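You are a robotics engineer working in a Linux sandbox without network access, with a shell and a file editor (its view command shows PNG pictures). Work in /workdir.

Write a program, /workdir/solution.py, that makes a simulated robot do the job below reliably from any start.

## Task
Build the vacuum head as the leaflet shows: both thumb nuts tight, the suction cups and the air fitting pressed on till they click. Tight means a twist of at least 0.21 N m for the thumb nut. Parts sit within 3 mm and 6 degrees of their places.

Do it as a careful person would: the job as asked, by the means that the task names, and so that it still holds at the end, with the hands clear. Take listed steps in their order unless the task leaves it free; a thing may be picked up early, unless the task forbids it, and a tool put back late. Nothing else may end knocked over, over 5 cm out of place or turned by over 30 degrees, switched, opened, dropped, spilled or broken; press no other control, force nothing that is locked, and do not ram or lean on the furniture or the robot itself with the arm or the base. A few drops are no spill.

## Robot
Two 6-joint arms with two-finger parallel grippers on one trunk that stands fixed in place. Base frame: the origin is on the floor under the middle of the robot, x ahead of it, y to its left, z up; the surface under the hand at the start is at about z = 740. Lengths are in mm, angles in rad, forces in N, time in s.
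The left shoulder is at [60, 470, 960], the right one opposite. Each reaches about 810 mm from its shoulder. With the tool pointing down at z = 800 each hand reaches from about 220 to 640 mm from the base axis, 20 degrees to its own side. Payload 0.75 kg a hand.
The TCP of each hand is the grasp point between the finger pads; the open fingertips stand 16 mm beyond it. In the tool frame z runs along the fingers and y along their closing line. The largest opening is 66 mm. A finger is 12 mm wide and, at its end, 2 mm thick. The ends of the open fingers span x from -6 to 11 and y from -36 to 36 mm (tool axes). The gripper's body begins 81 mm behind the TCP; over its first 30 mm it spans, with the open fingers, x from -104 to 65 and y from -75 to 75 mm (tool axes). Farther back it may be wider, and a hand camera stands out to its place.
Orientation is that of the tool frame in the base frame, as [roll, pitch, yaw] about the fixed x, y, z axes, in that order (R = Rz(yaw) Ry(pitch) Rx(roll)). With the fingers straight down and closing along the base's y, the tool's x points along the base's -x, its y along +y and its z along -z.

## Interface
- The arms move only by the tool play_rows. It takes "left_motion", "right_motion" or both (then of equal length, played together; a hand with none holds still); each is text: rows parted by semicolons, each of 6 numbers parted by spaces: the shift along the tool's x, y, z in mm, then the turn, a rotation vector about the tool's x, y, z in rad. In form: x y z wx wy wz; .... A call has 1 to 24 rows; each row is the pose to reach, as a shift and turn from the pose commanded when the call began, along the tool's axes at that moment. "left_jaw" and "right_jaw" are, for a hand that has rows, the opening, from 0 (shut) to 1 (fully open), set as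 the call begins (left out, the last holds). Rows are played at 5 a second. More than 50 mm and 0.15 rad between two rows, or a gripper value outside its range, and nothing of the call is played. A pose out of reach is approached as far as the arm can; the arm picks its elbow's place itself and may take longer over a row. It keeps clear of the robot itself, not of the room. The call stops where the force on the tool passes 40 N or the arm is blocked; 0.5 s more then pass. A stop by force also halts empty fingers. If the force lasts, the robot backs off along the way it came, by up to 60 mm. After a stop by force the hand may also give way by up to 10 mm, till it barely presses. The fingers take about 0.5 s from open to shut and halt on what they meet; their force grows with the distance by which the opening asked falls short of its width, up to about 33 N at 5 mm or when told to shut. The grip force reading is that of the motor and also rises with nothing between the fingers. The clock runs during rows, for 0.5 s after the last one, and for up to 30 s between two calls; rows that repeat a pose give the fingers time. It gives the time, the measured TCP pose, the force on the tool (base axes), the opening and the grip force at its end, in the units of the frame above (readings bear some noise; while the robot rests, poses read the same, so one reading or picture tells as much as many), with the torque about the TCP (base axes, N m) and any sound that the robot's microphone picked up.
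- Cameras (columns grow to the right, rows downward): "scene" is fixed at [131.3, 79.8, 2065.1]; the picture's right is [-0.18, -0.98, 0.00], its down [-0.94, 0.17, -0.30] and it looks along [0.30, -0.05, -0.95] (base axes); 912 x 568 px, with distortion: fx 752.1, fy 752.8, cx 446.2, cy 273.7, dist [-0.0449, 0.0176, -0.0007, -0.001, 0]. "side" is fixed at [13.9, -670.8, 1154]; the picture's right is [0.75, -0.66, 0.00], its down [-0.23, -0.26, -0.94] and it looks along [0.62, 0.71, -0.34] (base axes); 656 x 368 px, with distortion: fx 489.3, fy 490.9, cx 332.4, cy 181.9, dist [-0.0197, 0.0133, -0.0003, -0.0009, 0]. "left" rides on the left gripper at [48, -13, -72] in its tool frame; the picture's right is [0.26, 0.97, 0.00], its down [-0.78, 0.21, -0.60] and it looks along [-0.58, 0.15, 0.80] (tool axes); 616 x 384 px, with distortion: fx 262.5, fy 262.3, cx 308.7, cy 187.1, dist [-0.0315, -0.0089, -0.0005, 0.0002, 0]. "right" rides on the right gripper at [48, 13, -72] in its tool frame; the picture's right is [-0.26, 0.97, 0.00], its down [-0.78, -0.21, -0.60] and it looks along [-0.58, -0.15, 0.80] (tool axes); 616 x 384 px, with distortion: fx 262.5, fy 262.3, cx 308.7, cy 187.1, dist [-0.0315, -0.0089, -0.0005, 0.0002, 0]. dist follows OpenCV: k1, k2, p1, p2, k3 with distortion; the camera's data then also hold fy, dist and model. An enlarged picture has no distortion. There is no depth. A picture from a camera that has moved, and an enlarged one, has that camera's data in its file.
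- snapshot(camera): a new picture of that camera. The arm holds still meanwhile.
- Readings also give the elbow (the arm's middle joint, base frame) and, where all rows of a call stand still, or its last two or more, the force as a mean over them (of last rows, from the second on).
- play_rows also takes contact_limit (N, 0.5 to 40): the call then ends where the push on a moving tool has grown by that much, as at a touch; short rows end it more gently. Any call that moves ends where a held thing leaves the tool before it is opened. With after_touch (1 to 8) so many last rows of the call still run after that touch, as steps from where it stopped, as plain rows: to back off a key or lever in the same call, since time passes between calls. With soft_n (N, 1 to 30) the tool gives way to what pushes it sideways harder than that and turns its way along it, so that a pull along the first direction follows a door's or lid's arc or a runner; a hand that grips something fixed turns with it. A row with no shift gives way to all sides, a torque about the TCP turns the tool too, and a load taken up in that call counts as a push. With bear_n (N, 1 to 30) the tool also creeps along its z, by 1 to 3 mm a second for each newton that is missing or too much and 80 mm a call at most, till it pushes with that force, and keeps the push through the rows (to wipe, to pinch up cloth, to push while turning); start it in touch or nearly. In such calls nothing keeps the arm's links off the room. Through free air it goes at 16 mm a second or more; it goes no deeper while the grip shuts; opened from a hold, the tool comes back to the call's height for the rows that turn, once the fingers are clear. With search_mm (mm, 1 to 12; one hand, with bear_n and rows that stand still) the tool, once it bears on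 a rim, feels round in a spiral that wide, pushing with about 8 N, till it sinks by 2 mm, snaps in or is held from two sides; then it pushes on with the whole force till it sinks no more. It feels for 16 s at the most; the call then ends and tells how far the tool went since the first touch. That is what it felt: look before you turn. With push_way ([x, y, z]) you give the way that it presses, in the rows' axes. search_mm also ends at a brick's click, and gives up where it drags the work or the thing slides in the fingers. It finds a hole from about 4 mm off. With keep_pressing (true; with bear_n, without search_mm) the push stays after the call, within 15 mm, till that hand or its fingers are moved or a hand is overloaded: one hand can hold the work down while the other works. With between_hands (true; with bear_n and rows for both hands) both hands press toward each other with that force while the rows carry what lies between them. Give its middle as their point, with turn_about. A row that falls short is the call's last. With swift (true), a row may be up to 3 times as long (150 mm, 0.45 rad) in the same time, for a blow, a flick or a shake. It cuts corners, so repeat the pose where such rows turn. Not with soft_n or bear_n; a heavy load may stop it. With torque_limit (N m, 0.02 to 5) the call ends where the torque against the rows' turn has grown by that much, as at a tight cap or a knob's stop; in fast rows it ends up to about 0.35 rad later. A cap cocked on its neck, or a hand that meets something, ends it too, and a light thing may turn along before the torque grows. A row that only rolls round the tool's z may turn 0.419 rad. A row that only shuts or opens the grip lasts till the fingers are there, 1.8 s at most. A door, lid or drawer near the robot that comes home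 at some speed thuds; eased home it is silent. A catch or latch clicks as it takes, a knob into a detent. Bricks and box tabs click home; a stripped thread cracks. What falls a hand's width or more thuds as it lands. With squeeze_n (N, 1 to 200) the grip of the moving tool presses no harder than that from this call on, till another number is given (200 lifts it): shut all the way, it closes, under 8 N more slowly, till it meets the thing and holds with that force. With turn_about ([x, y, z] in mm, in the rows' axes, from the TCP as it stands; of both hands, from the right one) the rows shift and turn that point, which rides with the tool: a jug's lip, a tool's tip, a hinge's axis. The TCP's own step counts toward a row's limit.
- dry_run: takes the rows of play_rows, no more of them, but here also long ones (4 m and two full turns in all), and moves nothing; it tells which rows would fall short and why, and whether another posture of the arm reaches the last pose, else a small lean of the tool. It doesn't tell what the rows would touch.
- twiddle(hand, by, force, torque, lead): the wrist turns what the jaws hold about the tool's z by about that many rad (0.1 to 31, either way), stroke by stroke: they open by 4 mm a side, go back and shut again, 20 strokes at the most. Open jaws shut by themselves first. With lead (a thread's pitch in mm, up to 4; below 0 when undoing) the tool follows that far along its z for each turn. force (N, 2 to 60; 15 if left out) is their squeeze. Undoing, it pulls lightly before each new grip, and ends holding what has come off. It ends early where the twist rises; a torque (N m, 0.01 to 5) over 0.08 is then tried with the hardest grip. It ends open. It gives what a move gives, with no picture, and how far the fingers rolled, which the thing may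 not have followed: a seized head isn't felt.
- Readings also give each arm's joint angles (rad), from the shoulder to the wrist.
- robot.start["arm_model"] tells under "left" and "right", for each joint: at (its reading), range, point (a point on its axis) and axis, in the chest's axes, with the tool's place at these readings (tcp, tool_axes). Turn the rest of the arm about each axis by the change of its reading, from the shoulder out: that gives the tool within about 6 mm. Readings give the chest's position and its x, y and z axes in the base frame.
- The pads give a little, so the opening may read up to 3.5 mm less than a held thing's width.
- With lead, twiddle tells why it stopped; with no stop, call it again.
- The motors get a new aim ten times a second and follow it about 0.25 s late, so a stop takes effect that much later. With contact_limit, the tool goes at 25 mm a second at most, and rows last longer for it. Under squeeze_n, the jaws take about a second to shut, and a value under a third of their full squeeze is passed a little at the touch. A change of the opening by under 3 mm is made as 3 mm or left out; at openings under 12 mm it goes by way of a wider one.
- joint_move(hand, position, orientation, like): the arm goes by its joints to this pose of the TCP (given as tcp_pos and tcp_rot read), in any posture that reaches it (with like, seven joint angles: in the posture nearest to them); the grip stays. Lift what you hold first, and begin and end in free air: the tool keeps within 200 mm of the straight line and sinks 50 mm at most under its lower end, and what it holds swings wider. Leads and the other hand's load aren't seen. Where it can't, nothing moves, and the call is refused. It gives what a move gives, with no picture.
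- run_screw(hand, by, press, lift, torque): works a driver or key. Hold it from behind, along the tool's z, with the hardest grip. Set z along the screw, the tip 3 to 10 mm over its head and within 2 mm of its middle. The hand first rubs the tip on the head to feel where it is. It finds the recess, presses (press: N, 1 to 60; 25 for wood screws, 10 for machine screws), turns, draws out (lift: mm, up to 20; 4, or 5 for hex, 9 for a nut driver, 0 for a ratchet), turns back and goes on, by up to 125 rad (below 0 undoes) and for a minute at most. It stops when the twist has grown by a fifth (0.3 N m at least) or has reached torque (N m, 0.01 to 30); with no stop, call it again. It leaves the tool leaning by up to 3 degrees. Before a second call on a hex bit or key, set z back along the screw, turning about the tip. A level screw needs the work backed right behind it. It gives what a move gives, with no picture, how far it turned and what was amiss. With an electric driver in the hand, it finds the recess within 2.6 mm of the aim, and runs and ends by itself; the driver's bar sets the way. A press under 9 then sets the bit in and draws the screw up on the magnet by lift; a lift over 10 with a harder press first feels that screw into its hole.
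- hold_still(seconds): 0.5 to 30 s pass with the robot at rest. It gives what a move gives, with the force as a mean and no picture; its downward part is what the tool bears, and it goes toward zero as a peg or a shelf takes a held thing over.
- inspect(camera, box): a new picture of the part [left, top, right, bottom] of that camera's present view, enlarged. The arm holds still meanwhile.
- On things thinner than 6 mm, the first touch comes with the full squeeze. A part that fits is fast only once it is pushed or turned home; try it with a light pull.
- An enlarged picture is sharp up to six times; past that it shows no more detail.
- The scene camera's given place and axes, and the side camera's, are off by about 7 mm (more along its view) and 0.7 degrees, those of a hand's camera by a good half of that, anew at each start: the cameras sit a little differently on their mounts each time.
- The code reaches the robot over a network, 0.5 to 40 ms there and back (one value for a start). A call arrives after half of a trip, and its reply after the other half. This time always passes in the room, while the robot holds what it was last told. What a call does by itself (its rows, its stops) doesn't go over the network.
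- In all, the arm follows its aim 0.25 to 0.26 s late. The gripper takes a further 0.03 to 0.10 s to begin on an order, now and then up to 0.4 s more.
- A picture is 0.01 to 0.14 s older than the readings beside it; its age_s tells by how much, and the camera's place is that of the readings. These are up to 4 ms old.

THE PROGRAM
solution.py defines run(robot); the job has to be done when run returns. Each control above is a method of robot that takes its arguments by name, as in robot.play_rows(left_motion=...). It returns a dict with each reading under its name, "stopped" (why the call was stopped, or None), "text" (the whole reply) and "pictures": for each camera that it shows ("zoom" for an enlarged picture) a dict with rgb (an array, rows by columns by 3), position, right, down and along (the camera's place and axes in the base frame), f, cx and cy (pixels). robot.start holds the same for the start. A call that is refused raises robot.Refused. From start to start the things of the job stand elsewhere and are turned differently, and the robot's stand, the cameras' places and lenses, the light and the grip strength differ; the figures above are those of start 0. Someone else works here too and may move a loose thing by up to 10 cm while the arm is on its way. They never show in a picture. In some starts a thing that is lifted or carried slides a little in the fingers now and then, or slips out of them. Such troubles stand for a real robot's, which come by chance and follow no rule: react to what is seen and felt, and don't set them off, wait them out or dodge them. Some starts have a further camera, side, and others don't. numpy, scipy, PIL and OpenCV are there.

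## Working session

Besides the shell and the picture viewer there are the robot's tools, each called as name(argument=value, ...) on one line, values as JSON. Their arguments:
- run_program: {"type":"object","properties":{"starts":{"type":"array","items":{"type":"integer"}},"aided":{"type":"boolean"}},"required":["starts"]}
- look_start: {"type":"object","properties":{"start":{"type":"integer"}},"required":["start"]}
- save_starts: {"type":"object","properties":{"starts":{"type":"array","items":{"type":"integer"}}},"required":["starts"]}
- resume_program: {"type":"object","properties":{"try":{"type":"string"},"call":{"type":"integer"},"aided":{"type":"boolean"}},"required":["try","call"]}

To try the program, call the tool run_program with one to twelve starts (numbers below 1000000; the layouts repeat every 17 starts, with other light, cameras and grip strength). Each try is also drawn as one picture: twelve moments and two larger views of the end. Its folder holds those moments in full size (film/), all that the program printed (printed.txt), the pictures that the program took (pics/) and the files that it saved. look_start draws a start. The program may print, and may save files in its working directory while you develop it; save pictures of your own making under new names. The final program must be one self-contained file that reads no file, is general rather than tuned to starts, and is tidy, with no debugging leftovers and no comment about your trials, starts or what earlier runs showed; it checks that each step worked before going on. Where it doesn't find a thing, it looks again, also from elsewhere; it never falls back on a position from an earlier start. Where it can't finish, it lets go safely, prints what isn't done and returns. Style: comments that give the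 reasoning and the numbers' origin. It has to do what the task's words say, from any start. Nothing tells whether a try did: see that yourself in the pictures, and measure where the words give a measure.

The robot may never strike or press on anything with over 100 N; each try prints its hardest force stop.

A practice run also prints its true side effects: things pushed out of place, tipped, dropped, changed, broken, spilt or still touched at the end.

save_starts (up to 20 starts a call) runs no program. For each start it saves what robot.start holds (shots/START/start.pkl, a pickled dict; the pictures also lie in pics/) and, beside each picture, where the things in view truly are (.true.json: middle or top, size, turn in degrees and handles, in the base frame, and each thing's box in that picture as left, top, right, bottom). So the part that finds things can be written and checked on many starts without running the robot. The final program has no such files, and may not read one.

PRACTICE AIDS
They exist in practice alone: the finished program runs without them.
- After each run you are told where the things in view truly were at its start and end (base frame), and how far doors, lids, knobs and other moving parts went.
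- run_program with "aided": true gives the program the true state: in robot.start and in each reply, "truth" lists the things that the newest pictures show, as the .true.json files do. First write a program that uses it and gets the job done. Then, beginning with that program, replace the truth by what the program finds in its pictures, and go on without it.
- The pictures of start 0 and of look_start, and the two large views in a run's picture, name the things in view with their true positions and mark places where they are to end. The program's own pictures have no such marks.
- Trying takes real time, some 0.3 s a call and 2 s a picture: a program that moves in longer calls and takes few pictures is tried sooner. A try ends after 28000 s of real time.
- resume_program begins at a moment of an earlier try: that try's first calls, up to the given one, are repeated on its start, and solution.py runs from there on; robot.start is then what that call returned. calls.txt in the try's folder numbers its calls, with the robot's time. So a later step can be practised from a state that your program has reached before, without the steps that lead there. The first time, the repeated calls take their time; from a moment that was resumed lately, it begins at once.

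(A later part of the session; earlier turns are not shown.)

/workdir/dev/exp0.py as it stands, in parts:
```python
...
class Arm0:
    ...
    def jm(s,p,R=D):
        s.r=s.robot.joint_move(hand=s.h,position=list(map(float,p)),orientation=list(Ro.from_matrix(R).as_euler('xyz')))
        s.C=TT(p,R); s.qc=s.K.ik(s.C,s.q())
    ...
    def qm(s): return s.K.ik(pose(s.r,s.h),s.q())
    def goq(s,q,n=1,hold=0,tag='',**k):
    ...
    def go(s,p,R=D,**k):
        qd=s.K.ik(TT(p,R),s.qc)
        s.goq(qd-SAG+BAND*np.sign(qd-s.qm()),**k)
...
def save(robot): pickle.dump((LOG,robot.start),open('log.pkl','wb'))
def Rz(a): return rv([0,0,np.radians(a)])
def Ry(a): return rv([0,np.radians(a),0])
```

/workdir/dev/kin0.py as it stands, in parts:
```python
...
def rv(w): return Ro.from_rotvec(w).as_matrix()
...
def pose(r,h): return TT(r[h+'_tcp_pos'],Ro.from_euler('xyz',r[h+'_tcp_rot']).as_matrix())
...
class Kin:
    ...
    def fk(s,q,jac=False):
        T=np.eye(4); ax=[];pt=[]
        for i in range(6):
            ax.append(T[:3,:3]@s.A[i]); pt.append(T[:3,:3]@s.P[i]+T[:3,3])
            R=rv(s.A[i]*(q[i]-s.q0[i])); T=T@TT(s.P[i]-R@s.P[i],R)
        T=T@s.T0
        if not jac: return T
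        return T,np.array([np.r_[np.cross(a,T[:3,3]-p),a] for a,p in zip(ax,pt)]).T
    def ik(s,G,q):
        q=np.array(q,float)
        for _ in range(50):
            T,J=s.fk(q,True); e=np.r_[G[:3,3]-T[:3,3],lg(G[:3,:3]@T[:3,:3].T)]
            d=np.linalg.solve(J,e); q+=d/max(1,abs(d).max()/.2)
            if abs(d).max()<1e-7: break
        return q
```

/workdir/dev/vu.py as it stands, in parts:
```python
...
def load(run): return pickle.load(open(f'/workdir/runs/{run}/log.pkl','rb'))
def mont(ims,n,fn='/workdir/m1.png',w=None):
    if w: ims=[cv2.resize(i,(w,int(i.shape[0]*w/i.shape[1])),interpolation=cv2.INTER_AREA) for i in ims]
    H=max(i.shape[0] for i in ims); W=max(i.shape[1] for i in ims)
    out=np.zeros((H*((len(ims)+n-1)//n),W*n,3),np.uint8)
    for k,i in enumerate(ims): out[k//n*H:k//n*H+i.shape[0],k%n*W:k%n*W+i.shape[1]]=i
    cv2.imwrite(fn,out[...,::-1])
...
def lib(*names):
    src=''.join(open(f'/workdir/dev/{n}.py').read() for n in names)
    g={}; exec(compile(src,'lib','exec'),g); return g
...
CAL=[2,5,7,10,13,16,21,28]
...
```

```bash
cd /workdir; cat >> dev/vu.py <<'E'

def plot(series,w=480,h=300,title=''):
    im=np.full((h,w,3),255,np.uint8); X=np.concatenate([np.asarray(s[0],float) for s in series]); Y=np.concatenate([np.asarray(s[1],float) for s in series])
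    x0,x1,y0,y1=X.min(),X.max()+1e-9,Y.min(),Y.max()+1e-9
    cols=[(200,0,0),(0,0,220),(0,150,0),(200,120,0),(150,0,150),(0,150,150)]
    for k,(x,y) in enumerate(series):
        P=np.c_[10+(np.asarray(x)-x0)/(x1-x0)*(w-20),h-10-(np.asarray(y)-y0)/(y1-y0)*(h-30)].astype(int)
        cv2.polylines(im,[P],False,cols[k%6],1,cv2.LINE_AA)
        for p in P: cv2.circle(im,tuple(map(int,p)),2,cols[k%6],-1)
    cv2.putText(im,'%s x %.1f..%.1f y %.1f..%.1f'%(title,x0,x1,y0,y1),(5,14),0,.45,(0,0,0),1,cv2.LINE_AA); cv2.rectangle(im,(0,0),(w-1,h-1),(0,0,0)); return im
E
cat > /tmp/a.py <<'E'
import sys; sys.path.insert(0,'/workdir/dev')
from vu import *; exec(open('/workdir/dev/kin0.py').read())
L,st=load('009_start1'); K=Kin(st,'right')
R=[l for l in L if l['tag'] in('ramp','rest')]
qc=np.array([l['qc'] for l in R]); qm=np.array([K.ik(pose(l['r'],'right'),l['qc']) for l in R])
qj=np.array([np.array(l['r']['right_joint angles'])[[0,1,3,4,5,6]] for l in R])
mont([plot([((qc[:,j]-qc[0,j])*1e3,(qm[:,j]-qc[0,j])*1e3),((qc[:,j]-qc[0,j])*1e3,(qj[:,j]-qc[0,j])*1e3)],title=str(j)) for j in range(6)],3)
D=[l for l in L if l['tag']=='deg']
print(np.array([(K.ik(pose(l['r'],'right'),l['qc'])-l['qc'])*1e3 for l in D]))
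E
python3 /tmp/a.py
```

```text
[[ -0.27  10.29  -2.21   1.81  15.7   -8.17]
 [  0.18  15.75  -6.12   3.2   14.48  -5.97]
 [ -2.41  15.97  -7.88   3.04  21.38  -8.39]
 [ -0.75   9.11  -5.35   1.1   26.05  -0.78]
 [ -0.12  13.19  -1.13   3.85  17.38  -8.68]
 [ -3.81  13.51  -6.93   3.9   16.86 -12.  ]
 [ -2.48  12.84  -4.29   1.78  18.33  -7.7 ]
 [ -0.97  15.27 -11.22   3.93  27.03  -7.92]
 [ -2.64  14.09  -8.51   0.95  20.67  -6.2 ]
 [ -1.88  11.76  -9.06   0.03  24.95  -7.01]
 [ -3.62  12.83  -3.44   2.11  24.68  -7.47]
 [ -2.83  14.64  -3.61   3.31  19.67  -5.41]
 [ -1.96  11.28 -10.5   -0.32  19.66  -7.59]
 [ -0.75  14.44  -6.81   2.52  18.63  -5.78]]
```

View /workdir/m1.png

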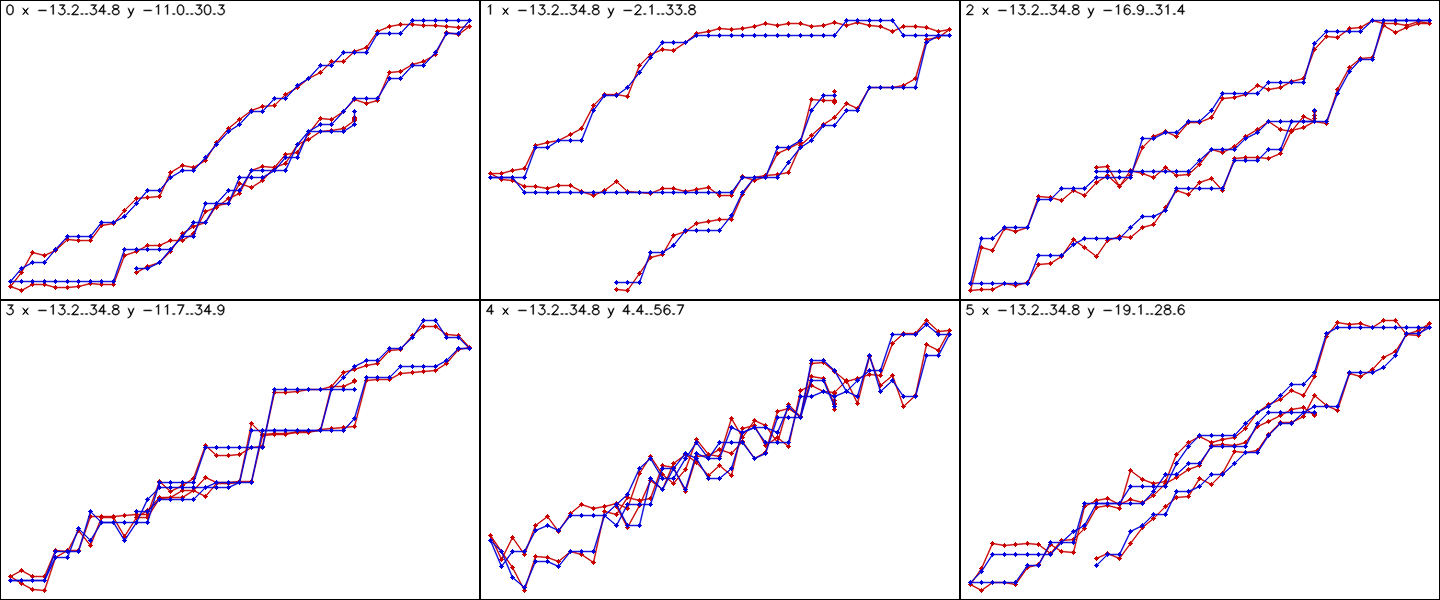

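```bash
cd /workdir; cat > /tmp/a.py <<'E'
import sys; sys.path.insert(0,'/workdir/dev')
from vu import *; exec(open('/workdir/dev/kin0.py').read())
G=lib('a_geom'); diff=G['difference']; skew=G['skew']
V=pickle.load(open('dev/views.pkl','rb'))
res={}
for i in CAL:
  for h in('left','right'):
    K=Kin(V[i,'st'],h); rowsA={k:[] for k in('base','tool','wrist','joint','joint+base','joint+tool','joint+wrist')}; Y=[]
    for Tr,Tt,q,db in V[i,h]:
        if db[3:].max()>.01: continue
        q=np.array(q)[[0,1,3,4,5,6]]; T,J=K.fk(q,True); Y.append(diff(Tt,Tr)*[1,1,1,200,200,200])
        W=np.diag([1,1,1,200,200,200.])
        Rw=Tr[:3,:3]@rv([0,0,-q[5]*np.sign(J[3:,5]@Tr[:3,2])])
        B={'base':np.eye(6),'tool':np.kron(np.eye(2),Tr[:3,:3]),'wrist':np.kron(np.eye(2),Rw),'joint':W@J/200}
        for k in rowsA: rowsA[k].append(np.hstack([B[x] for x in k.split('+')]))
    Y=np.array(Y)
    for k,A in rowsA.items():
        A=np.array(A)
        for j in range(len(Y)):
            m=np.arange(len(Y))!=j; a=A[m].reshape(-1,A.shape[2])
            x=np.linalg.solve(a.T@a+np.eye(a.shape[1])*.03,a.T@Y[m].ravel()); res.setdefault(k,[]).append(Y[j]-A[j]@x)
        if k=='joint+tool' and i<11: print(i,h,len(Y),x[:6]/200*57.3,x[6:9],x[9:]/200*57.3)
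    res.setdefault('none',[]).extend(Y)
for k,r in res.items(): r=np.sqrt((np.array(r)**2).mean(0)); print(k,r[:3],r[3:]/200*57.3)
E
python3 /tmp/a.py; python3 -c "
import pickle
s=pickle.load(open('/workdir/shots/0/start.pkl','rb')); print(s['arm_model']['right']); print([k for k in s])"
```

```text
2 left 6 [-0.59 -0.48  0.35  2.17 -0.56  0.31] [-0.84  0.24  1.37] [-0.05 -0.19 -0.31]
2 right 6 [-1.74  0.08 -1.39  3.84  3.03  0.11] [-1.95 -1.21  4.61] [-0.24 -0.11  0.13]
5 left 7 [ 1.64  0.72 -1.09 -5.93  0.64  0.02] [-2.54 -3.27  1.48] [-0.29  0.11 -0.02]
5 right 7 [ 0.26  0.8  -1.85 -1.4   2.54  2.01] [-1.9   0.19  1.73] [-0.08  0.21  2.01]
7 left 6 [-0.17 -1.06  1.29  2.   -3.29  0.73] [ 1.53 -1.07  0.42] [-0.1  -0.34 -0.76]
7 right 7 [-0.5  -0.34  0.31  1.09 -0.16 -0.09] [-1.33  0.53  0.66] [-0.23 -0.06 -0.08]
10 left 6 [ 0.61  0.03  0.55 -1.57 -1.36  0.65] [-1.83 -0.82 -1.27] [-0.2  -0.08 -0.64]
10 right 7 [-0.77  0.46 -1.3   0.84  2.63 -0.73] [-2.78 -0.02  2.12] [-0.22 -0.01 -0.69]
base [1.34 2.26 0.96] [0.57 0.62 0.35]
tool [2.56 3.   0.9 ] [1.74 1.85 0.35]
wrist [1.37 2.4  0.86] [0.32 0.23 0.38]
joint [1.5  2.31 0.94] [0.29 0.22 0.13]
joint+base [1.13 1.97 0.86] [0.31 0.23 0.15]
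joint+tool [1.46 2.21 0.84] [0.29 0.26 0.13]
joint+wrist [1.31 2.44 0.82] [0.29 0.21 0.16]
none [2.72 3.76 1.36] [2.09 1.98 2.26]
{'at': [0.87319, 0.10594, 0.0, 1.37549, -0.00157, 1.68023, 0.8704], 'range': [[-3.05433, 3.05433], [-1.81514, 1.22173], [0.0, 0.0], [0.03491, 3.10669], [-3.05433, 3.05433], [-1.8326, 2.19911], [-3.05433, 3.05433]], 'point': [[60.0, -470.0, -48.0], [60.0, -470.0, 0.0], [60.0, -470.0, 0.0], [118.4, -400.3, 292.0], [246.4, -247.6, 309.9], [310.4, -171.3, 318.8], [309.2, -173.0, 214.1]], 'axis': [[0.0, 0.0, 1.0], [-0.7664, 0.6424, 0.0], [0.0, 0.0, 0.0], [-0.7664, 0.6424, 0.0], [0.6398, 0.7633, 0.0892], [-0.7663, 0.6425, -0.0015], [-0.0117, -0.0163, -0.9998]], 'slides': [False, False, False, False, False, False, False], 'tcp': [308.1, -174.6, 119.1], 'tool_axes': [[-0.9999, -0.0017, 0.0109], [-0.0019, 0.9999, -0.0163], [-0.0109, -0.0163, -0.9998]]}
['stopped', 'text', 'clock', 'left_tcp_pos', 'left_tcp_rot', 'left_force', 'left_ft_torque', 'left_width', 'left_gripper_force', 'left_joint angles', 'left_elbow', 'right_tcp_pos', 'right_tcp_rot', 'right_force', 'right_ft_torque', 'right_width', 'right_gripper_force', 'right_joint angles', 'right_elbow', 'chest position', 'chest axes', 'pictures', 'arm_model']
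```

```bash
cd /workdir; cat > /tmp/e.py <<'E'
def run(robot):
    L=Arm0(robot,'left'); A=Arm0(robot,'right')
    L.jm([300,620,980]); A.jm([300,-300,950])
    A.go([300,-100,900],Rz(60)@D); A.go([330,0,850],Rz(60)@D,hold=3)
    qc=A.qc.copy()
    for i in range(10): A.goq(qc,tag='rest')
    for j in (4,0,2,3):
      for sgn,n in ((1,22),(-1,26)):
        for i in range(n):
            qc=qc+sgn*.001*np.eye(6)[j]*(1.5 if j==2 else 1); A.goq(qc,tag='r%d'%j)
    for i in range(40):
        qc=qc+.0015*np.eye(6)[1]; A.goq(qc,tag='r1')
    save(robot)
E
cat dev/kin0.py dev/exp0.py /tmp/e.py > solution.py
```

```text
(no output)
```

run_program(starts=[2], aided=true)

```text
start 2: the program ran to its end; ended at 182 s after 246 calls; force stops 0; side effects: none; picture: runs/010_start2/film.png
truly, at the start (base frame, mm): flange plate middle [529.0, 30.0, 769.0], turned -56.0 degrees; guide block middle [389.0, 291.0, 752.0], turned -98.0 degrees; keeper plate middle [566.0, 254.0, 745.0], turned -60.0 degrees; brass plunger middle [575.0, -245.0, 773.0], turned -75.0 degrees; brass plunger middle [586.0, -285.0, 773.0], turned -75.0 degrees; brass plunger middle [597.0, -326.0, 773.0], turned -75.0 degrees; suction cup middle [444.0, -201.0, 751.0], turned -73.0 degrees; suction cup middle [624.0, -124.0, 751.0], turned -83.0 degrees; suction cup middle [557.0, -167.0, 751.0], turned -119.0 degrees; thumb nut middle [347.0, -105.0, 748.0], turned -101.0 degrees; thumb nut middle [441.0, -152.0, 748.0], turned -106.0 degrees; air fitting middle [608.0, -366.0, 766.0], turned -75.0 degrees; plunger holder middle [592.0, -306.0, 750.0], turned -75.0 degrees
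truly, at the end (base frame, mm): flange plate middle [529.0, 30.0, 769.0], turned -56.0 degrees; guide block middle [389.0, 291.0, 752.0], turned -98.0 degrees; keeper plate middle [566.0, 254.0, 745.0], turned -60.0 degrees; brass plunger middle [575.0, -245.0, 773.0], turned -75.0 degrees; brass plunger middle [586.0, -285.0, 773.0], turned -75.0 degrees; brass plunger middle [597.0, -326.0, 773.0], turned -75.0 degrees; suction cup middle [444.0, -201.0, 751.0], turned -73.0 degrees; suction cup middle [624.0, -124.0, 751.0], turned -83.0 degrees; suction cup middle [557.0, -167.0, 751.0], turned -119.0 degrees; thumb nut middle [347.0, -105.0, 748.0], turned -101.0 degrees; thumb nut middle [441.0, -152.0, 748.0], turned -106.0 degrees; air fitting middle [608.0, -366.0, 766.0], turned -75.0 degrees; plunger holder middle [592.0, -306.0, 750.0], turned -75.0 degrees
```

```bash
cd /workdir; cat > /tmp/a.py <<'E'
import sys,glob; sys.path.insert(0,'/workdir/dev')
from vu import *; exec(open('/workdir/dev/kin0.py').read())
L,st=load(sorted(glob.glob('runs/*'))[-1][5:]); K=Kin(st,'right'); ims=[]
for t in ('rest','r4','r0','r2','r3','r1'):
    R=[l for l in L if l['tag']==t]
    qc=np.array([l['qc'] for l in R]); qm=np.array([K.ik(pose(l['r'],'right'),l['qc']) for l in R])
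    ims.append(plot([(np.arange(len(R)),(qm[:,j]-qm[0,j])*1e3) for j in range(6)],title=t))
    print(t,(qm-qc)[-1]*1e3)
mont(ims,3)
E
python3 /tmp/a.py
```

```text
rest [-5.79 15.27  8.73  3.65  2.   -7.63]
r4 [-1.29 17.89  7.27  0.37  4.85 -3.24]
r0 [ 3.97 19.42  9.57  1.38 -5.99 -3.25]
r2 [ 0.17 21.   11.55  0.32 -6.54 -2.75]
r3 [-0.54 18.94 10.23  4.33 -1.17 -0.47]
r1 [ 0.31  9.04 12.92 -2.62  5.09  0.22]
```

View /workdir/m1.png

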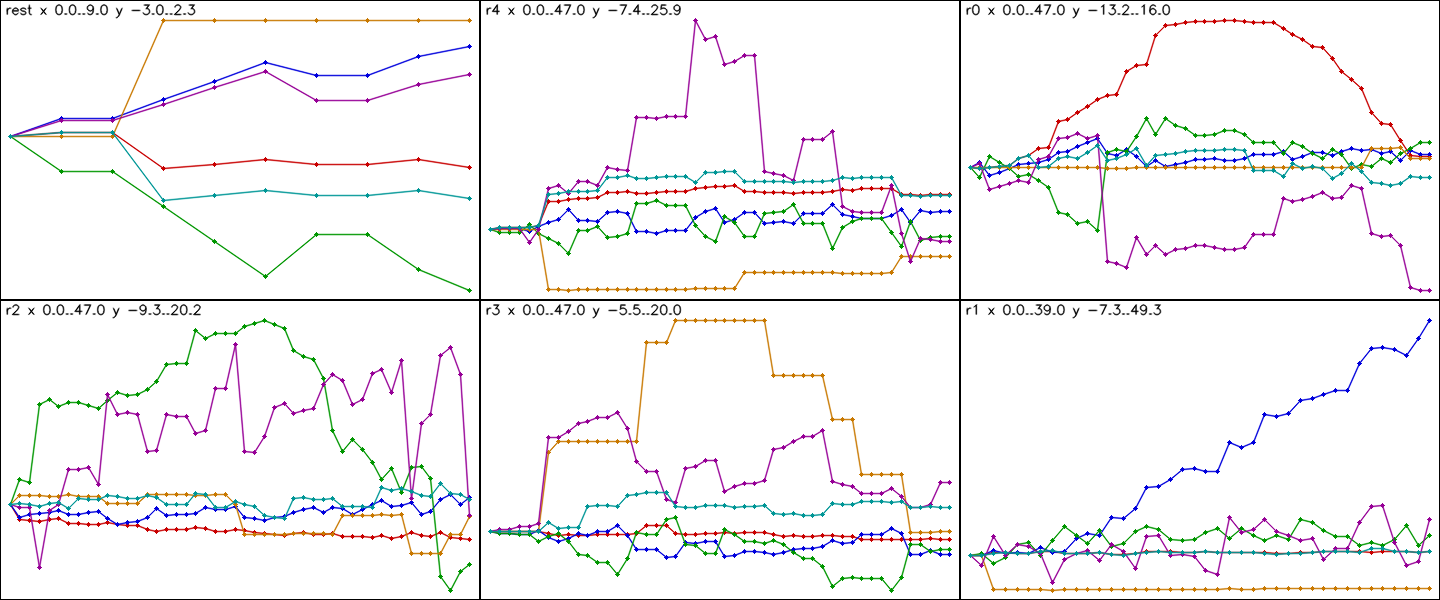

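```bash
cd /workdir; cat > /tmp/a.py <<'E'
import sys,glob; sys.path.insert(0,'/workdir/dev')
from vu import *; exec(open('/workdir/dev/kin0.py').read())
L,st=load('010_start2'); K=Kin(st,'right'); ims=[]
for t in ('rest','r4','r0','r2','r3','r1'):
    R=[l for l in L if l['tag']==t]
    qm=np.array([np.array(l['r']['right_joint angles'])[[0,1,3,4,5,6]] for l in R])
    ims.append(plot([(np.arange(len(R)),(qm[:,j]-qm[0,j])*1e3) for j in range(6)],title=t))
    d=np.array([pose(l['r'],'right')[:3,3]-K.fk(q)[:3,3] for l,q in zip(R,qm)]); print(t,d.mean(0),d.std(0))
    if t=='rest':
        for l in R: print(l['r']['right_tcp_pos'],l['r']['right_tcp_rot'],l['r']['right_joint angles'],l['r']['right_elbow'],l['r']['chest position'])
mont(ims,3)
E
python3 /tmp/a.py
```

```text
rest [ 0.36 -0.03  0.08] [0.06 0.15 0.35]
[330.2, -0.1, 848.0] [-3.141, -0.005, -2.093] [1.049, 0.787, 0.0, 1.059, 0.002, 1.302, -0.002] [187.1, -248.9, 1128.9] [-0.0, 0.1, 960.0]
[330.2, -0.0, 848.0] [-3.141, -0.005, -2.093] [1.049, 0.787, 0.0, 1.059, 0.002, 1.302, -0.002] [187.1, -248.9, 1128.9] [-0.0, 0.1, 960.0]
[330.2, -0.0, 848.0] [-3.141, -0.005, -2.093] [1.049, 0.787, 0.0, 1.059, 0.002, 1.302, -0.002] [187.1, -248.9, 1128.9] [-0.0, 0.1, 960.0]
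[330.2, 0.1, 848.0] [3.14, -0.005, -2.093] [1.049, 0.789, 0.0, 1.058, 0.002, 1.302, -0.002] [187.1, -248.9, 1128.9] [-0.0, 0.1, 960.0]
[330.2, 0.2, 848.0] [3.14, -0.005, -2.093] [1.049, 0.789, 0.0, 1.058, 0.002, 1.302, -0.002] [187.1, -248.9, 1128.9] [-0.0, 0.1, 960.0]
[330.2, 0.3, 848.0] [3.14, -0.005, -2.093] [1.049, 0.789, 0.0, 1.058, 0.002, 1.302, -0.002] [187.1, -248.9, 1128.9] [-0.0, 0.1, 960.0]
[330.2, 0.2, 847.9] [3.14, -0.005, -2.093] [1.049, 0.789, 0.0, 1.058, 0.002, 1.302, -0.002] [187.1, -248.9, 1128.9] [-0.0, 0.1, 960.0]
[330.2, 0.2, 847.9] [3.14, -0.005, -2.093] [1.049, 0.789, 0.0, 1.058, 0.002, 1.302, -0.002] [187.1, -248.9, 1128.9] [-0.0, 0.1, 960.0]
[330.2, 0.3, 847.9] [3.14, -0.005, -2.093] [1.049, 0.789, 0.0, 1.058, 0.002, 1.302, -0.002] [187.1, -248.9, 1128.9] [-0.0, 0.1, 960.0]
[330.3, 0.3, 847.9] [3.14, -0.005, -2.093] [1.049, 0.789, 0.0, 1.056, 0.002, 1.302, -0.002] [187.1, -248.9, 1128.9] [-0.0, 0.1, 960.0]
r4 [-0.35  0.32  0.14] [0.33 0.27 0.39]
r0 [-0.05  0.08  0.11] [0.35 0.32 0.46]
r2 [-0.05  0.03 -0.2 ] [0.23 0.19 0.37]
r3 [ 0.29 -0.18  0.11] [0.24 0.17 0.24]
r1 [ 0.29 -0.17  0.01] [0.15 0.22 0.35]
```

View /workdir/m1.png

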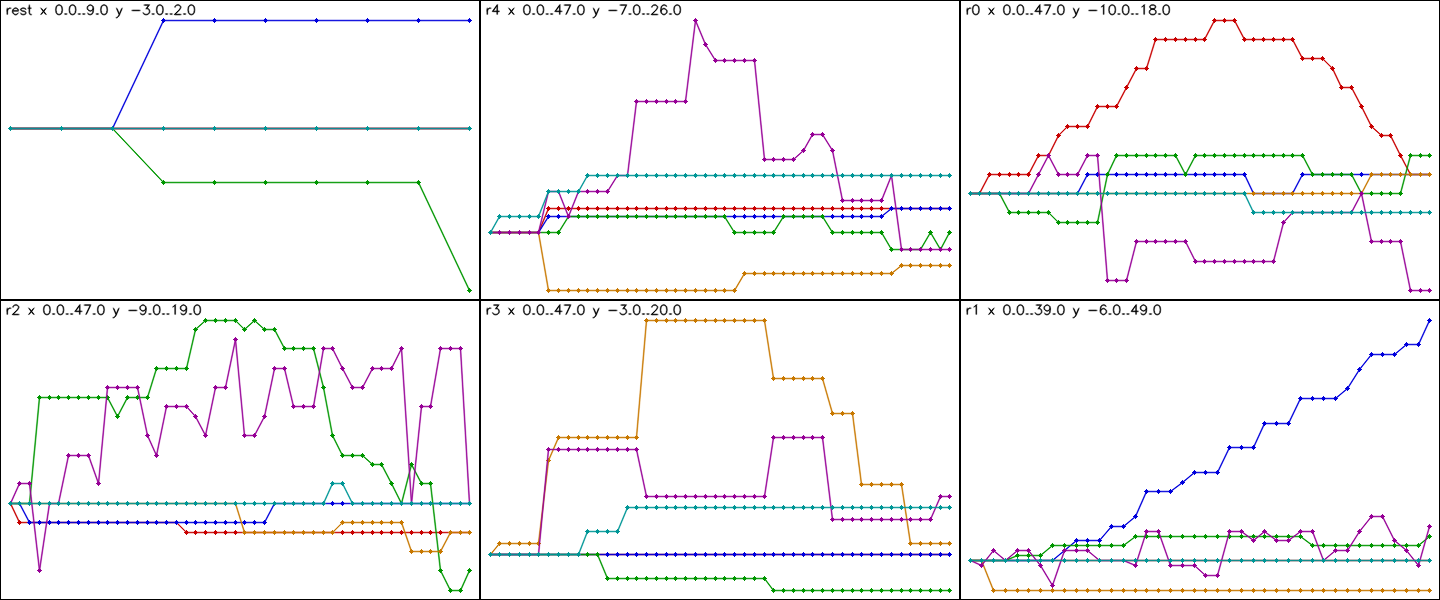

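```bash
cd /workdir; cat > /tmp/e.py <<'E'
def run(robot):
    L=Arm0(robot,'left'); A=Arm0(robot,'right')
    L.jm([300,620,980]); A.jm([300,-300,950])
    for k,(lean,roll) in enumerate(((0,0),(0,90),(12,0),(25,0),(40,0),(25,90))):
        R=Rz(60)@Ry(-lean)@Rz(roll)@D
        A.go([310,-40,900],R); A.go([330,0,850],R,hold=3)
        qc=A.qc.copy()
        for i in range(36):
            qc=qc+np.array([0,.002,.0015*(1 if i<14 else -1.5),0,0,0]); A.goq(qc,tag='k%d'%k)
    save(robot)
E
cat dev/kin0.py dev/exp0.py /tmp/e.py > solution.py
cat > /tmp/a.py <<'E'
import sys,glob; sys.path.insert(0,'/workdir/dev')
from vu import *; exec(open('/workdir/dev/kin0.py').read())
L,st=load(sorted(glob.glob('runs/*'))[-1][5:]); K=Kin(st,'right'); ims=[]
for k in range(6):
    R=[l for l in L if l['tag']=='k%d'%k]
    qm=np.array([np.array(l['r']['right_joint angles'])[[0,1,3,4,5,6]] for l in R]); qc=np.array([l['qc'] for l in R])
    ims.append(plot([(np.arange(len(R)),(qm[:,j]-qc[:,j])*1e3) for j in range(6)],title=str(k)))
    print(k,np.diff(qm,axis=0).std(0)*1e3,(qm-qc).mean(0)*1e3)
mont(ims,3)
E
```

```text
(no output)
```

run_program(starts=[2], aided=true)

```text
start 2: the program ran to its end; ended at 184 s after 230 calls; force stops 0; side effects: none; picture: runs/011_start2/film.png
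truly, at the start (base frame, mm): flange plate middle [529.0, 30.0, 769.0], turned -56.0 degrees; guide block middle [389.0, 291.0, 752.0], turned -98.0 degrees; keeper plate middle [566.0, 254.0, 745.0], turned -60.0 degrees; brass plunger middle [575.0, -245.0, 773.0], turned -75.0 degrees; brass plunger middle [586.0, -285.0, 773.0], turned -75.0 degrees; brass plunger middle [597.0, -326.0, 773.0], turned -75.0 degrees; suction cup middle [444.0, -201.0, 751.0], turned -73.0 degrees; suction cup middle [624.0, -124.0, 751.0], turned -83.0 degrees; suction cup middle [557.0, -167.0, 751.0], turned -119.0 degrees; thumb nut middle [347.0, -105.0, 748.0], turned -101.0 degrees; thumb nut middle [441.0, -152.0, 748.0], turned -106.0 degrees; air fitting middle [608.0, -366.0, 766.0], turned -75.0 degrees; plunger holder middle [592.0, -306.0, 750.0], turned -75.0 degrees
truly, at the end (base frame, mm): flange plate middle [529.0, 30.0, 769.0], turned -56.0 degrees; guide block middle [389.0, 291.0, 752.0], turned -98.0 degrees; keeper plate middle [566.0, 254.0, 745.0], turned -60.0 degrees; brass plunger middle [575.0, -245.0, 773.0], turned -75.0 degrees; brass plunger middle [586.0, -285.0, 773.0], turned -75.0 degrees; brass plunger middle [597.0, -326.0, 773.0], turned -75.0 degrees; suction cup middle [444.0, -201.0, 751.0], turned -73.0 degrees; suction cup middle [624.0, -124.0, 751.0], turned -83.0 degrees; suction cup middle [557.0, -167.0, 751.0], turned -119.0 degrees; thumb nut middle [347.0, -105.0, 748.0], turned -101.0 degrees; thumb nut middle [441.0, -152.0, 748.0], turned -106.0 degrees; air fitting middle [608.0, -366.0, 766.0], turned -75.0 degrees; plunger holder middle [592.0, -306.0, 750.0], turned -75.0 degrees
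```

```bash
cd /workdir; python3 /tmp/a.py
```

```text
0 [0.17 2.1  2.63 0.   2.59 0.  ] [-2.83 11.27  9.02 -0.93  2.39 -6.38]
1 [0.46 1.84 2.55 0.   3.4  0.33] [-4.95 10.27  5.62  2.9   8.65 -1.87]
2 [0.   1.8  2.07 0.   1.49 0.  ] [-2.51  9.91  3.44  0.68 10.83 -1.87]
3 [0.33 1.62 2.16 0.   2.08 0.49] [-4.67  8.54  0.01  7.07 15.52 -7.27]
4 [0.   1.64 1.85 5.45 2.06 6.06] [ -2.99   5.72   2.8   29.64  19.19 -32.07]
5 [0.37 1.63 2.3  0.68 2.54 0.58] [-2.8   9.46 -0.93 -3.09 17.47  2.46]
```

```bash
cd /workdir; cat dev/t8.py dev/t9.py; grep -l mounts dev/*.py; python3 -c "
import pickle,numpy as np,sys
sys.path.insert(0,'dev'); from vu import *
G=lib('a_geom'); np.set_printoptions(precision=2,suppress=True)
M=pickle.load(open('dev/mounts.pkl','rb'))
for k,(a,b) in M.items(): d=G['difference'](b,a); print(k,a[:3,3],d[:3],d[3:]*57.3)
L,st=load('008_start2'); print([(l['tag'],l['pic']['rgb'].shape,l['pic']['f']) for l in L if 'pic' in l][:4])
"; python3 -c "
import json;d=json.load(open('/workdir/shots/0/pics/000_scene.true.json'))
for t in d['things']: print(t)" | cut -c1-260 | sort -u -k2,3
```

```text
import sys,time; sys.path.insert(0,'dev')
from vu import *; G=lib('a_geom','b_shapes','c_fit'); globals().update(G)
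MM=pickle.load(open('dev/mounts.pkl','rb'))
ims=[]
L,st=load('008_start7')
for l in L:
    if l['tag']=='fing':
        h=l['h']; pic=Picture(l['pic']); M=MM[7,h][1]; w=l['r'][h+'_width']
        im=np.clip((pic.rgb.clip(0,255)/255.)**.6*255,0,255).astype(np.uint8)
        for s in(-1,1):
            for c,_ in FINGERS[s].solids:
                uv=pic.project(apply(inverse(M),c+[0,s*w/2,0])).clip(-3000,3000)
                cv2.polylines(im,[cv2.convexHull(uv.astype(np.int32))],True,(255,0,0),1)
        ims.append(im)
mont(ims,3)
import sys,time; sys.path.insert(0,'dev')
from vu import *; G=lib('a_geom','b_shapes','c_fit','d_find'); globals().update(G)
np.set_printoptions(precision=2,suppress=True,linewidth=200)
for i in CAL:
    L,st=load(f'008_start{i}'); P=[l for l in L if 'pic' in l]
    pic=Picture(P[0]['pic']); th=true_things(i,G); t0=time.time()
    col=colour_maps(pic,pic.pose); s=''
    for k,n in (('flange',1),('block',1),('keeper',1),('holder',1),('nut',2),('cup',3)):
        f=find_on_bench(pic,pic.pose,col,k,n+1)
        s+=' %s'%k+''.join(' %.2f/%d'%(sc,min(norm(T[:2,3]-t.place[:2]) for t in th if t.kind==k)) for sc,T in f)
    print(i,s,'%.1fs'%(time.time()-t0))
dev/t10.py
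dev/t7.py
dev/t8.py
(2, 'left') [ 48.32 -12.64 -72.78] [-2.73 -0.78 -0.87] [ 0.28 -0.16 -0.24]
(2, 'right') [ 48.67  12.93 -71.54] [-0.04 -3.88  3.71] [-0.01  0.1   0.03]
(5, 'left') [ 48.5  -12.86 -72.7 ] [-0.53 -1.5   2.98] [-0.49  0.01  0.17]
(5, 'right') [ 48.88  12.36 -71.42] [-1.9  -3.18  4.96] [ 0.09  0.06 -0.04]
(7, 'left') [ 48.14 -12.6  -72.8 ] [ 4.04  2.49 -1.28] [-0.1   0.02 -0.51]
(7, 'right') [ 48.51  13.5  -71.4 ] [-0.94  2.99 -5.4 ] [ 0.31  0.36 -0.11]
(10, 'left') [ 48.3  -12.86 -72.7 ] [ 1.76 -2.34 -2.73] [-0.11 -0.01  0.08]
(10, 'right') [ 48.14  12.2  -71.57] [0.13 1.75 6.09] [ 0.17  0.14 -0.17]
(13, 'left') [ 48.34 -12.69 -72.59] [-3.59 -3.1   2.14] [ 0.28 -0.24 -0.29]
(13, 'right') [ 48.72  12.95 -71.8 ] [ 0.57 -2.82  3.16] [-0.12 -0.07  0.48]
(16, 'left') [ 48.43 -12.61 -72.8 ] [ 3.58 -5.22 -3.99] [ 0.35  0.19 -0.09]
(16, 'right') [ 49.05  13.18 -71.36] [-4.88 -4.23  5.45] [ 0.09 -0.07  0.06]
(21, 'left') [ 48.33 -12.75 -72.63] [ 7.13 -1.26 -5.27] [-0.6   0.08 -0.51]
(21, 'right') [ 48.96  12.75 -71.46] [-0.36 -1.99  0.51] [-0.1  -0.23 -0.31]
(28, 'left') [ 48.65 -12.76 -72.8 ] [ 1.41 -4.08 -4.46] [-0.02  0.02 -0.52]
(28, 'right') [ 48.97  12.57 -71.27] [-1.1   2.44 -5.08] [ 0.2  -0.06 -0.19]
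[('scene', (568, 912, 3), 752.1), ('fing', (384, 616, 3), 262.5), ('fingz', (385, 616, 3), 567.3), ('fing', (384, 616, 3), 262.5)]
{'name': 'air fitting', 'centre': [606.0, -321.0, 766.0], 'size': [16.0, 16.0, 37.0], 'yaw': -98.0, 'tilt': 0, 'foot_top_z': [748.0, 785.0], 'box': [596, 194, 607, 207]}
{'name': 'brass plunger', 'centre': [623.0, -196.0, 773.0], 'size': [16.0, 16.0, 58.0], 'yaw': -98.0, 'tilt': 0, 'foot_top_z': [744.0, 802.0], 'box': [529, 195, 539, 210]}
{'name': 'flange plate', 'centre': [465.0, 10.0, 769.0], 'size': [192.0, 112.0, 58.0], 'yaw': -55.0, 'tilt': 0, 'foot_top_z': [740.0, 798.0], 'box': [392, 261, 487, 338]}
{'name': 'guide block', 'centre': [480.0, 269.0, 752.0], 'size': [188.0, 44.0, 24.0], 'yaw': -81.0, 'tilt': 0, 'foot_top_z': [740.0, 764.0], 'box': [240, 292, 351, 351]}
{'name': 'keeper plate', 'centre': [614.0, 247.0, 745.0], 'size': [188.0, 30.0, 10.0], 'yaw': -125.0, 'tilt': 0, 'foot_top_z': [740.0, 750.0], 'box': [250, 223, 349, 280]}
{'name': 'suction cup', 'centre': [515.0, -176.0, 751.0], 'size': [22.0, 22.0, 23.0], 'yaw': -82.0, 'tilt': 0, 'foot_top_z': [740.0, 763.0], 'box': [529, 256, 542, 269]}
{'name': 'thumb nut', 'centre': [443.0, -156.0, 748.0], 'size': [28.0, 28.0, 16.0], 'yaw': -111.0, 'tilt': 0, 'foot_top_z': [740.0, 756.0], 'box': [525, 294, 540, 310]}
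```

```bash
cd /workdir; cat dev/t7.py
```

```text
import sys,time; sys.path.insert(0,'dev')
from vu import *; G=lib('a_geom','b_shapes','c_fit'); globals().update(G)
from scipy.optimize import least_squares
np.set_printoptions(precision=2,suppress=True,linewidth=200)
def rp(r,h): return pose(r[h+'_tcp_pos'],Rotation.from_euler('xyz',r[h+'_tcp_rot']).as_matrix())
def lines(p): return [((p[0],p[2],p[3]),(p[1],p[2],p[3])),((p[0],p[2],p[3]),(p[4],p[5],-30)),((p[1],p[6],p[3]),(p[7],p[8],-12))]
def fshape(p,side):
    s=Shape(); s.lines=[tuple(np.array(q)*[1,side,1] for q in l) for l in lines(p)]; s.solid([(0,side*3,0),(.1,side*3,0),(0,side*3.1,0),(0,side*3,.1)]); return s
p=np.array([-4.,5.5,0,16,-21,0,1,11,22])
D=[]
for i in CAL:
    L,st=load(f'008_start{i}')
    for h in('left','right'):
        Ms=[inverse(rp(l['r'],h))@Picture(l['pic']).pose for l in L if 'pic' in l and l['h']==h and l['tag']!='scene']
        if i in(2,5): print(h,np.mean([M[:3,3] for M in Ms],0),np.std([M[:3,3] for M in Ms],0),np.std([rot_vector(M[:3,:3]@Ms[0][:3,:3].T)/DEG for M in Ms],0))
        M=pose(np.mean([M[:3,3] for M in Ms],0),Rotation.from_matrix([M[:3,:3] for M in Ms]).mean().as_matrix())
        F=[(Picture(l['pic']),l['r'][h+'_width']) for l in L if l['tag']=='fingz' and l['h']==h]
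        D.append(dict(h=h,M0=M,M=M.copy(),F=F,i=i))
for it in range(4):
    obs=[]; ims=[]
    for k,d in enumerate(D):
        for pic,w in d['F']:
            cam=Thing('cam',d['M'].copy()); th=[Thing('f',pose((0,s*w/2,0)),fshape(p,s)) for s in(-1,1)]
            e=fit_edges(pic,cam,th,[Tie(cam,None,spread(4,.4),d['M0'])],reaches=(50,40,30,20,12,8,6,4,3) if it<2 else (8,5,3))
            d['M']=cam.pose
            ok=(e.trust>.9)&(abs(e.misses())<3)
            obs.append((k,pic,w,e.owner[ok],e.curve[ok]%1000,pic.rays(e.found[ok])))
            if k in(0,3): ims.append(overlay(pic,e,1))
    def res(x):
        ln=np.array(lines(x[:9])); out=[]
        for k,pic,w,own,cv,rays in obs:
            M=nudged(D[k]['M0'],x[9+6*k:15+6*k]*spread(4,.4)); s=own*2-1
            AB=ln[cv].copy(); AB[:,:,1]=(AB[:,:,1]+w/2)*s[:,None]; AB=apply(inverse(M),AB)
            n=np.cross(AB[:,0],AB[:,1]); out.append((n*rays).sum(1)/np.hypot(n[:,0],n[:,1])*pic.f/2)
        return np.concatenate(out+[x[9:]])
    x0=np.r_[p,np.concatenate([difference(d['M'],d['M0'])/spread(4,.4) for d in D])]
    r=least_squares(res,x0,loss='soft_l1',max_nfev=15); p=r.x[:9]; print(p,np.sqrt(np.mean(r.fun**2))*2)
    for k,d in enumerate(D): d['M']=nudged(d['M0'],r.x[9+6*k:15+6*k]*spread(4,.4))
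X=r.x[9:].reshape(-1,6)*[4,4,4,.4,.4,.4]; print(X[:6]); print(X[::2].mean(0),X[1::2].mean(0),X.std(0))
print(D[0]['M0'],D[1]['M0'])
pickle.dump({(d['i'],d['h']):(d['M0'],d['M']) for d in D},open('dev/mounts.pkl','wb'))
mont(ims,3)
```

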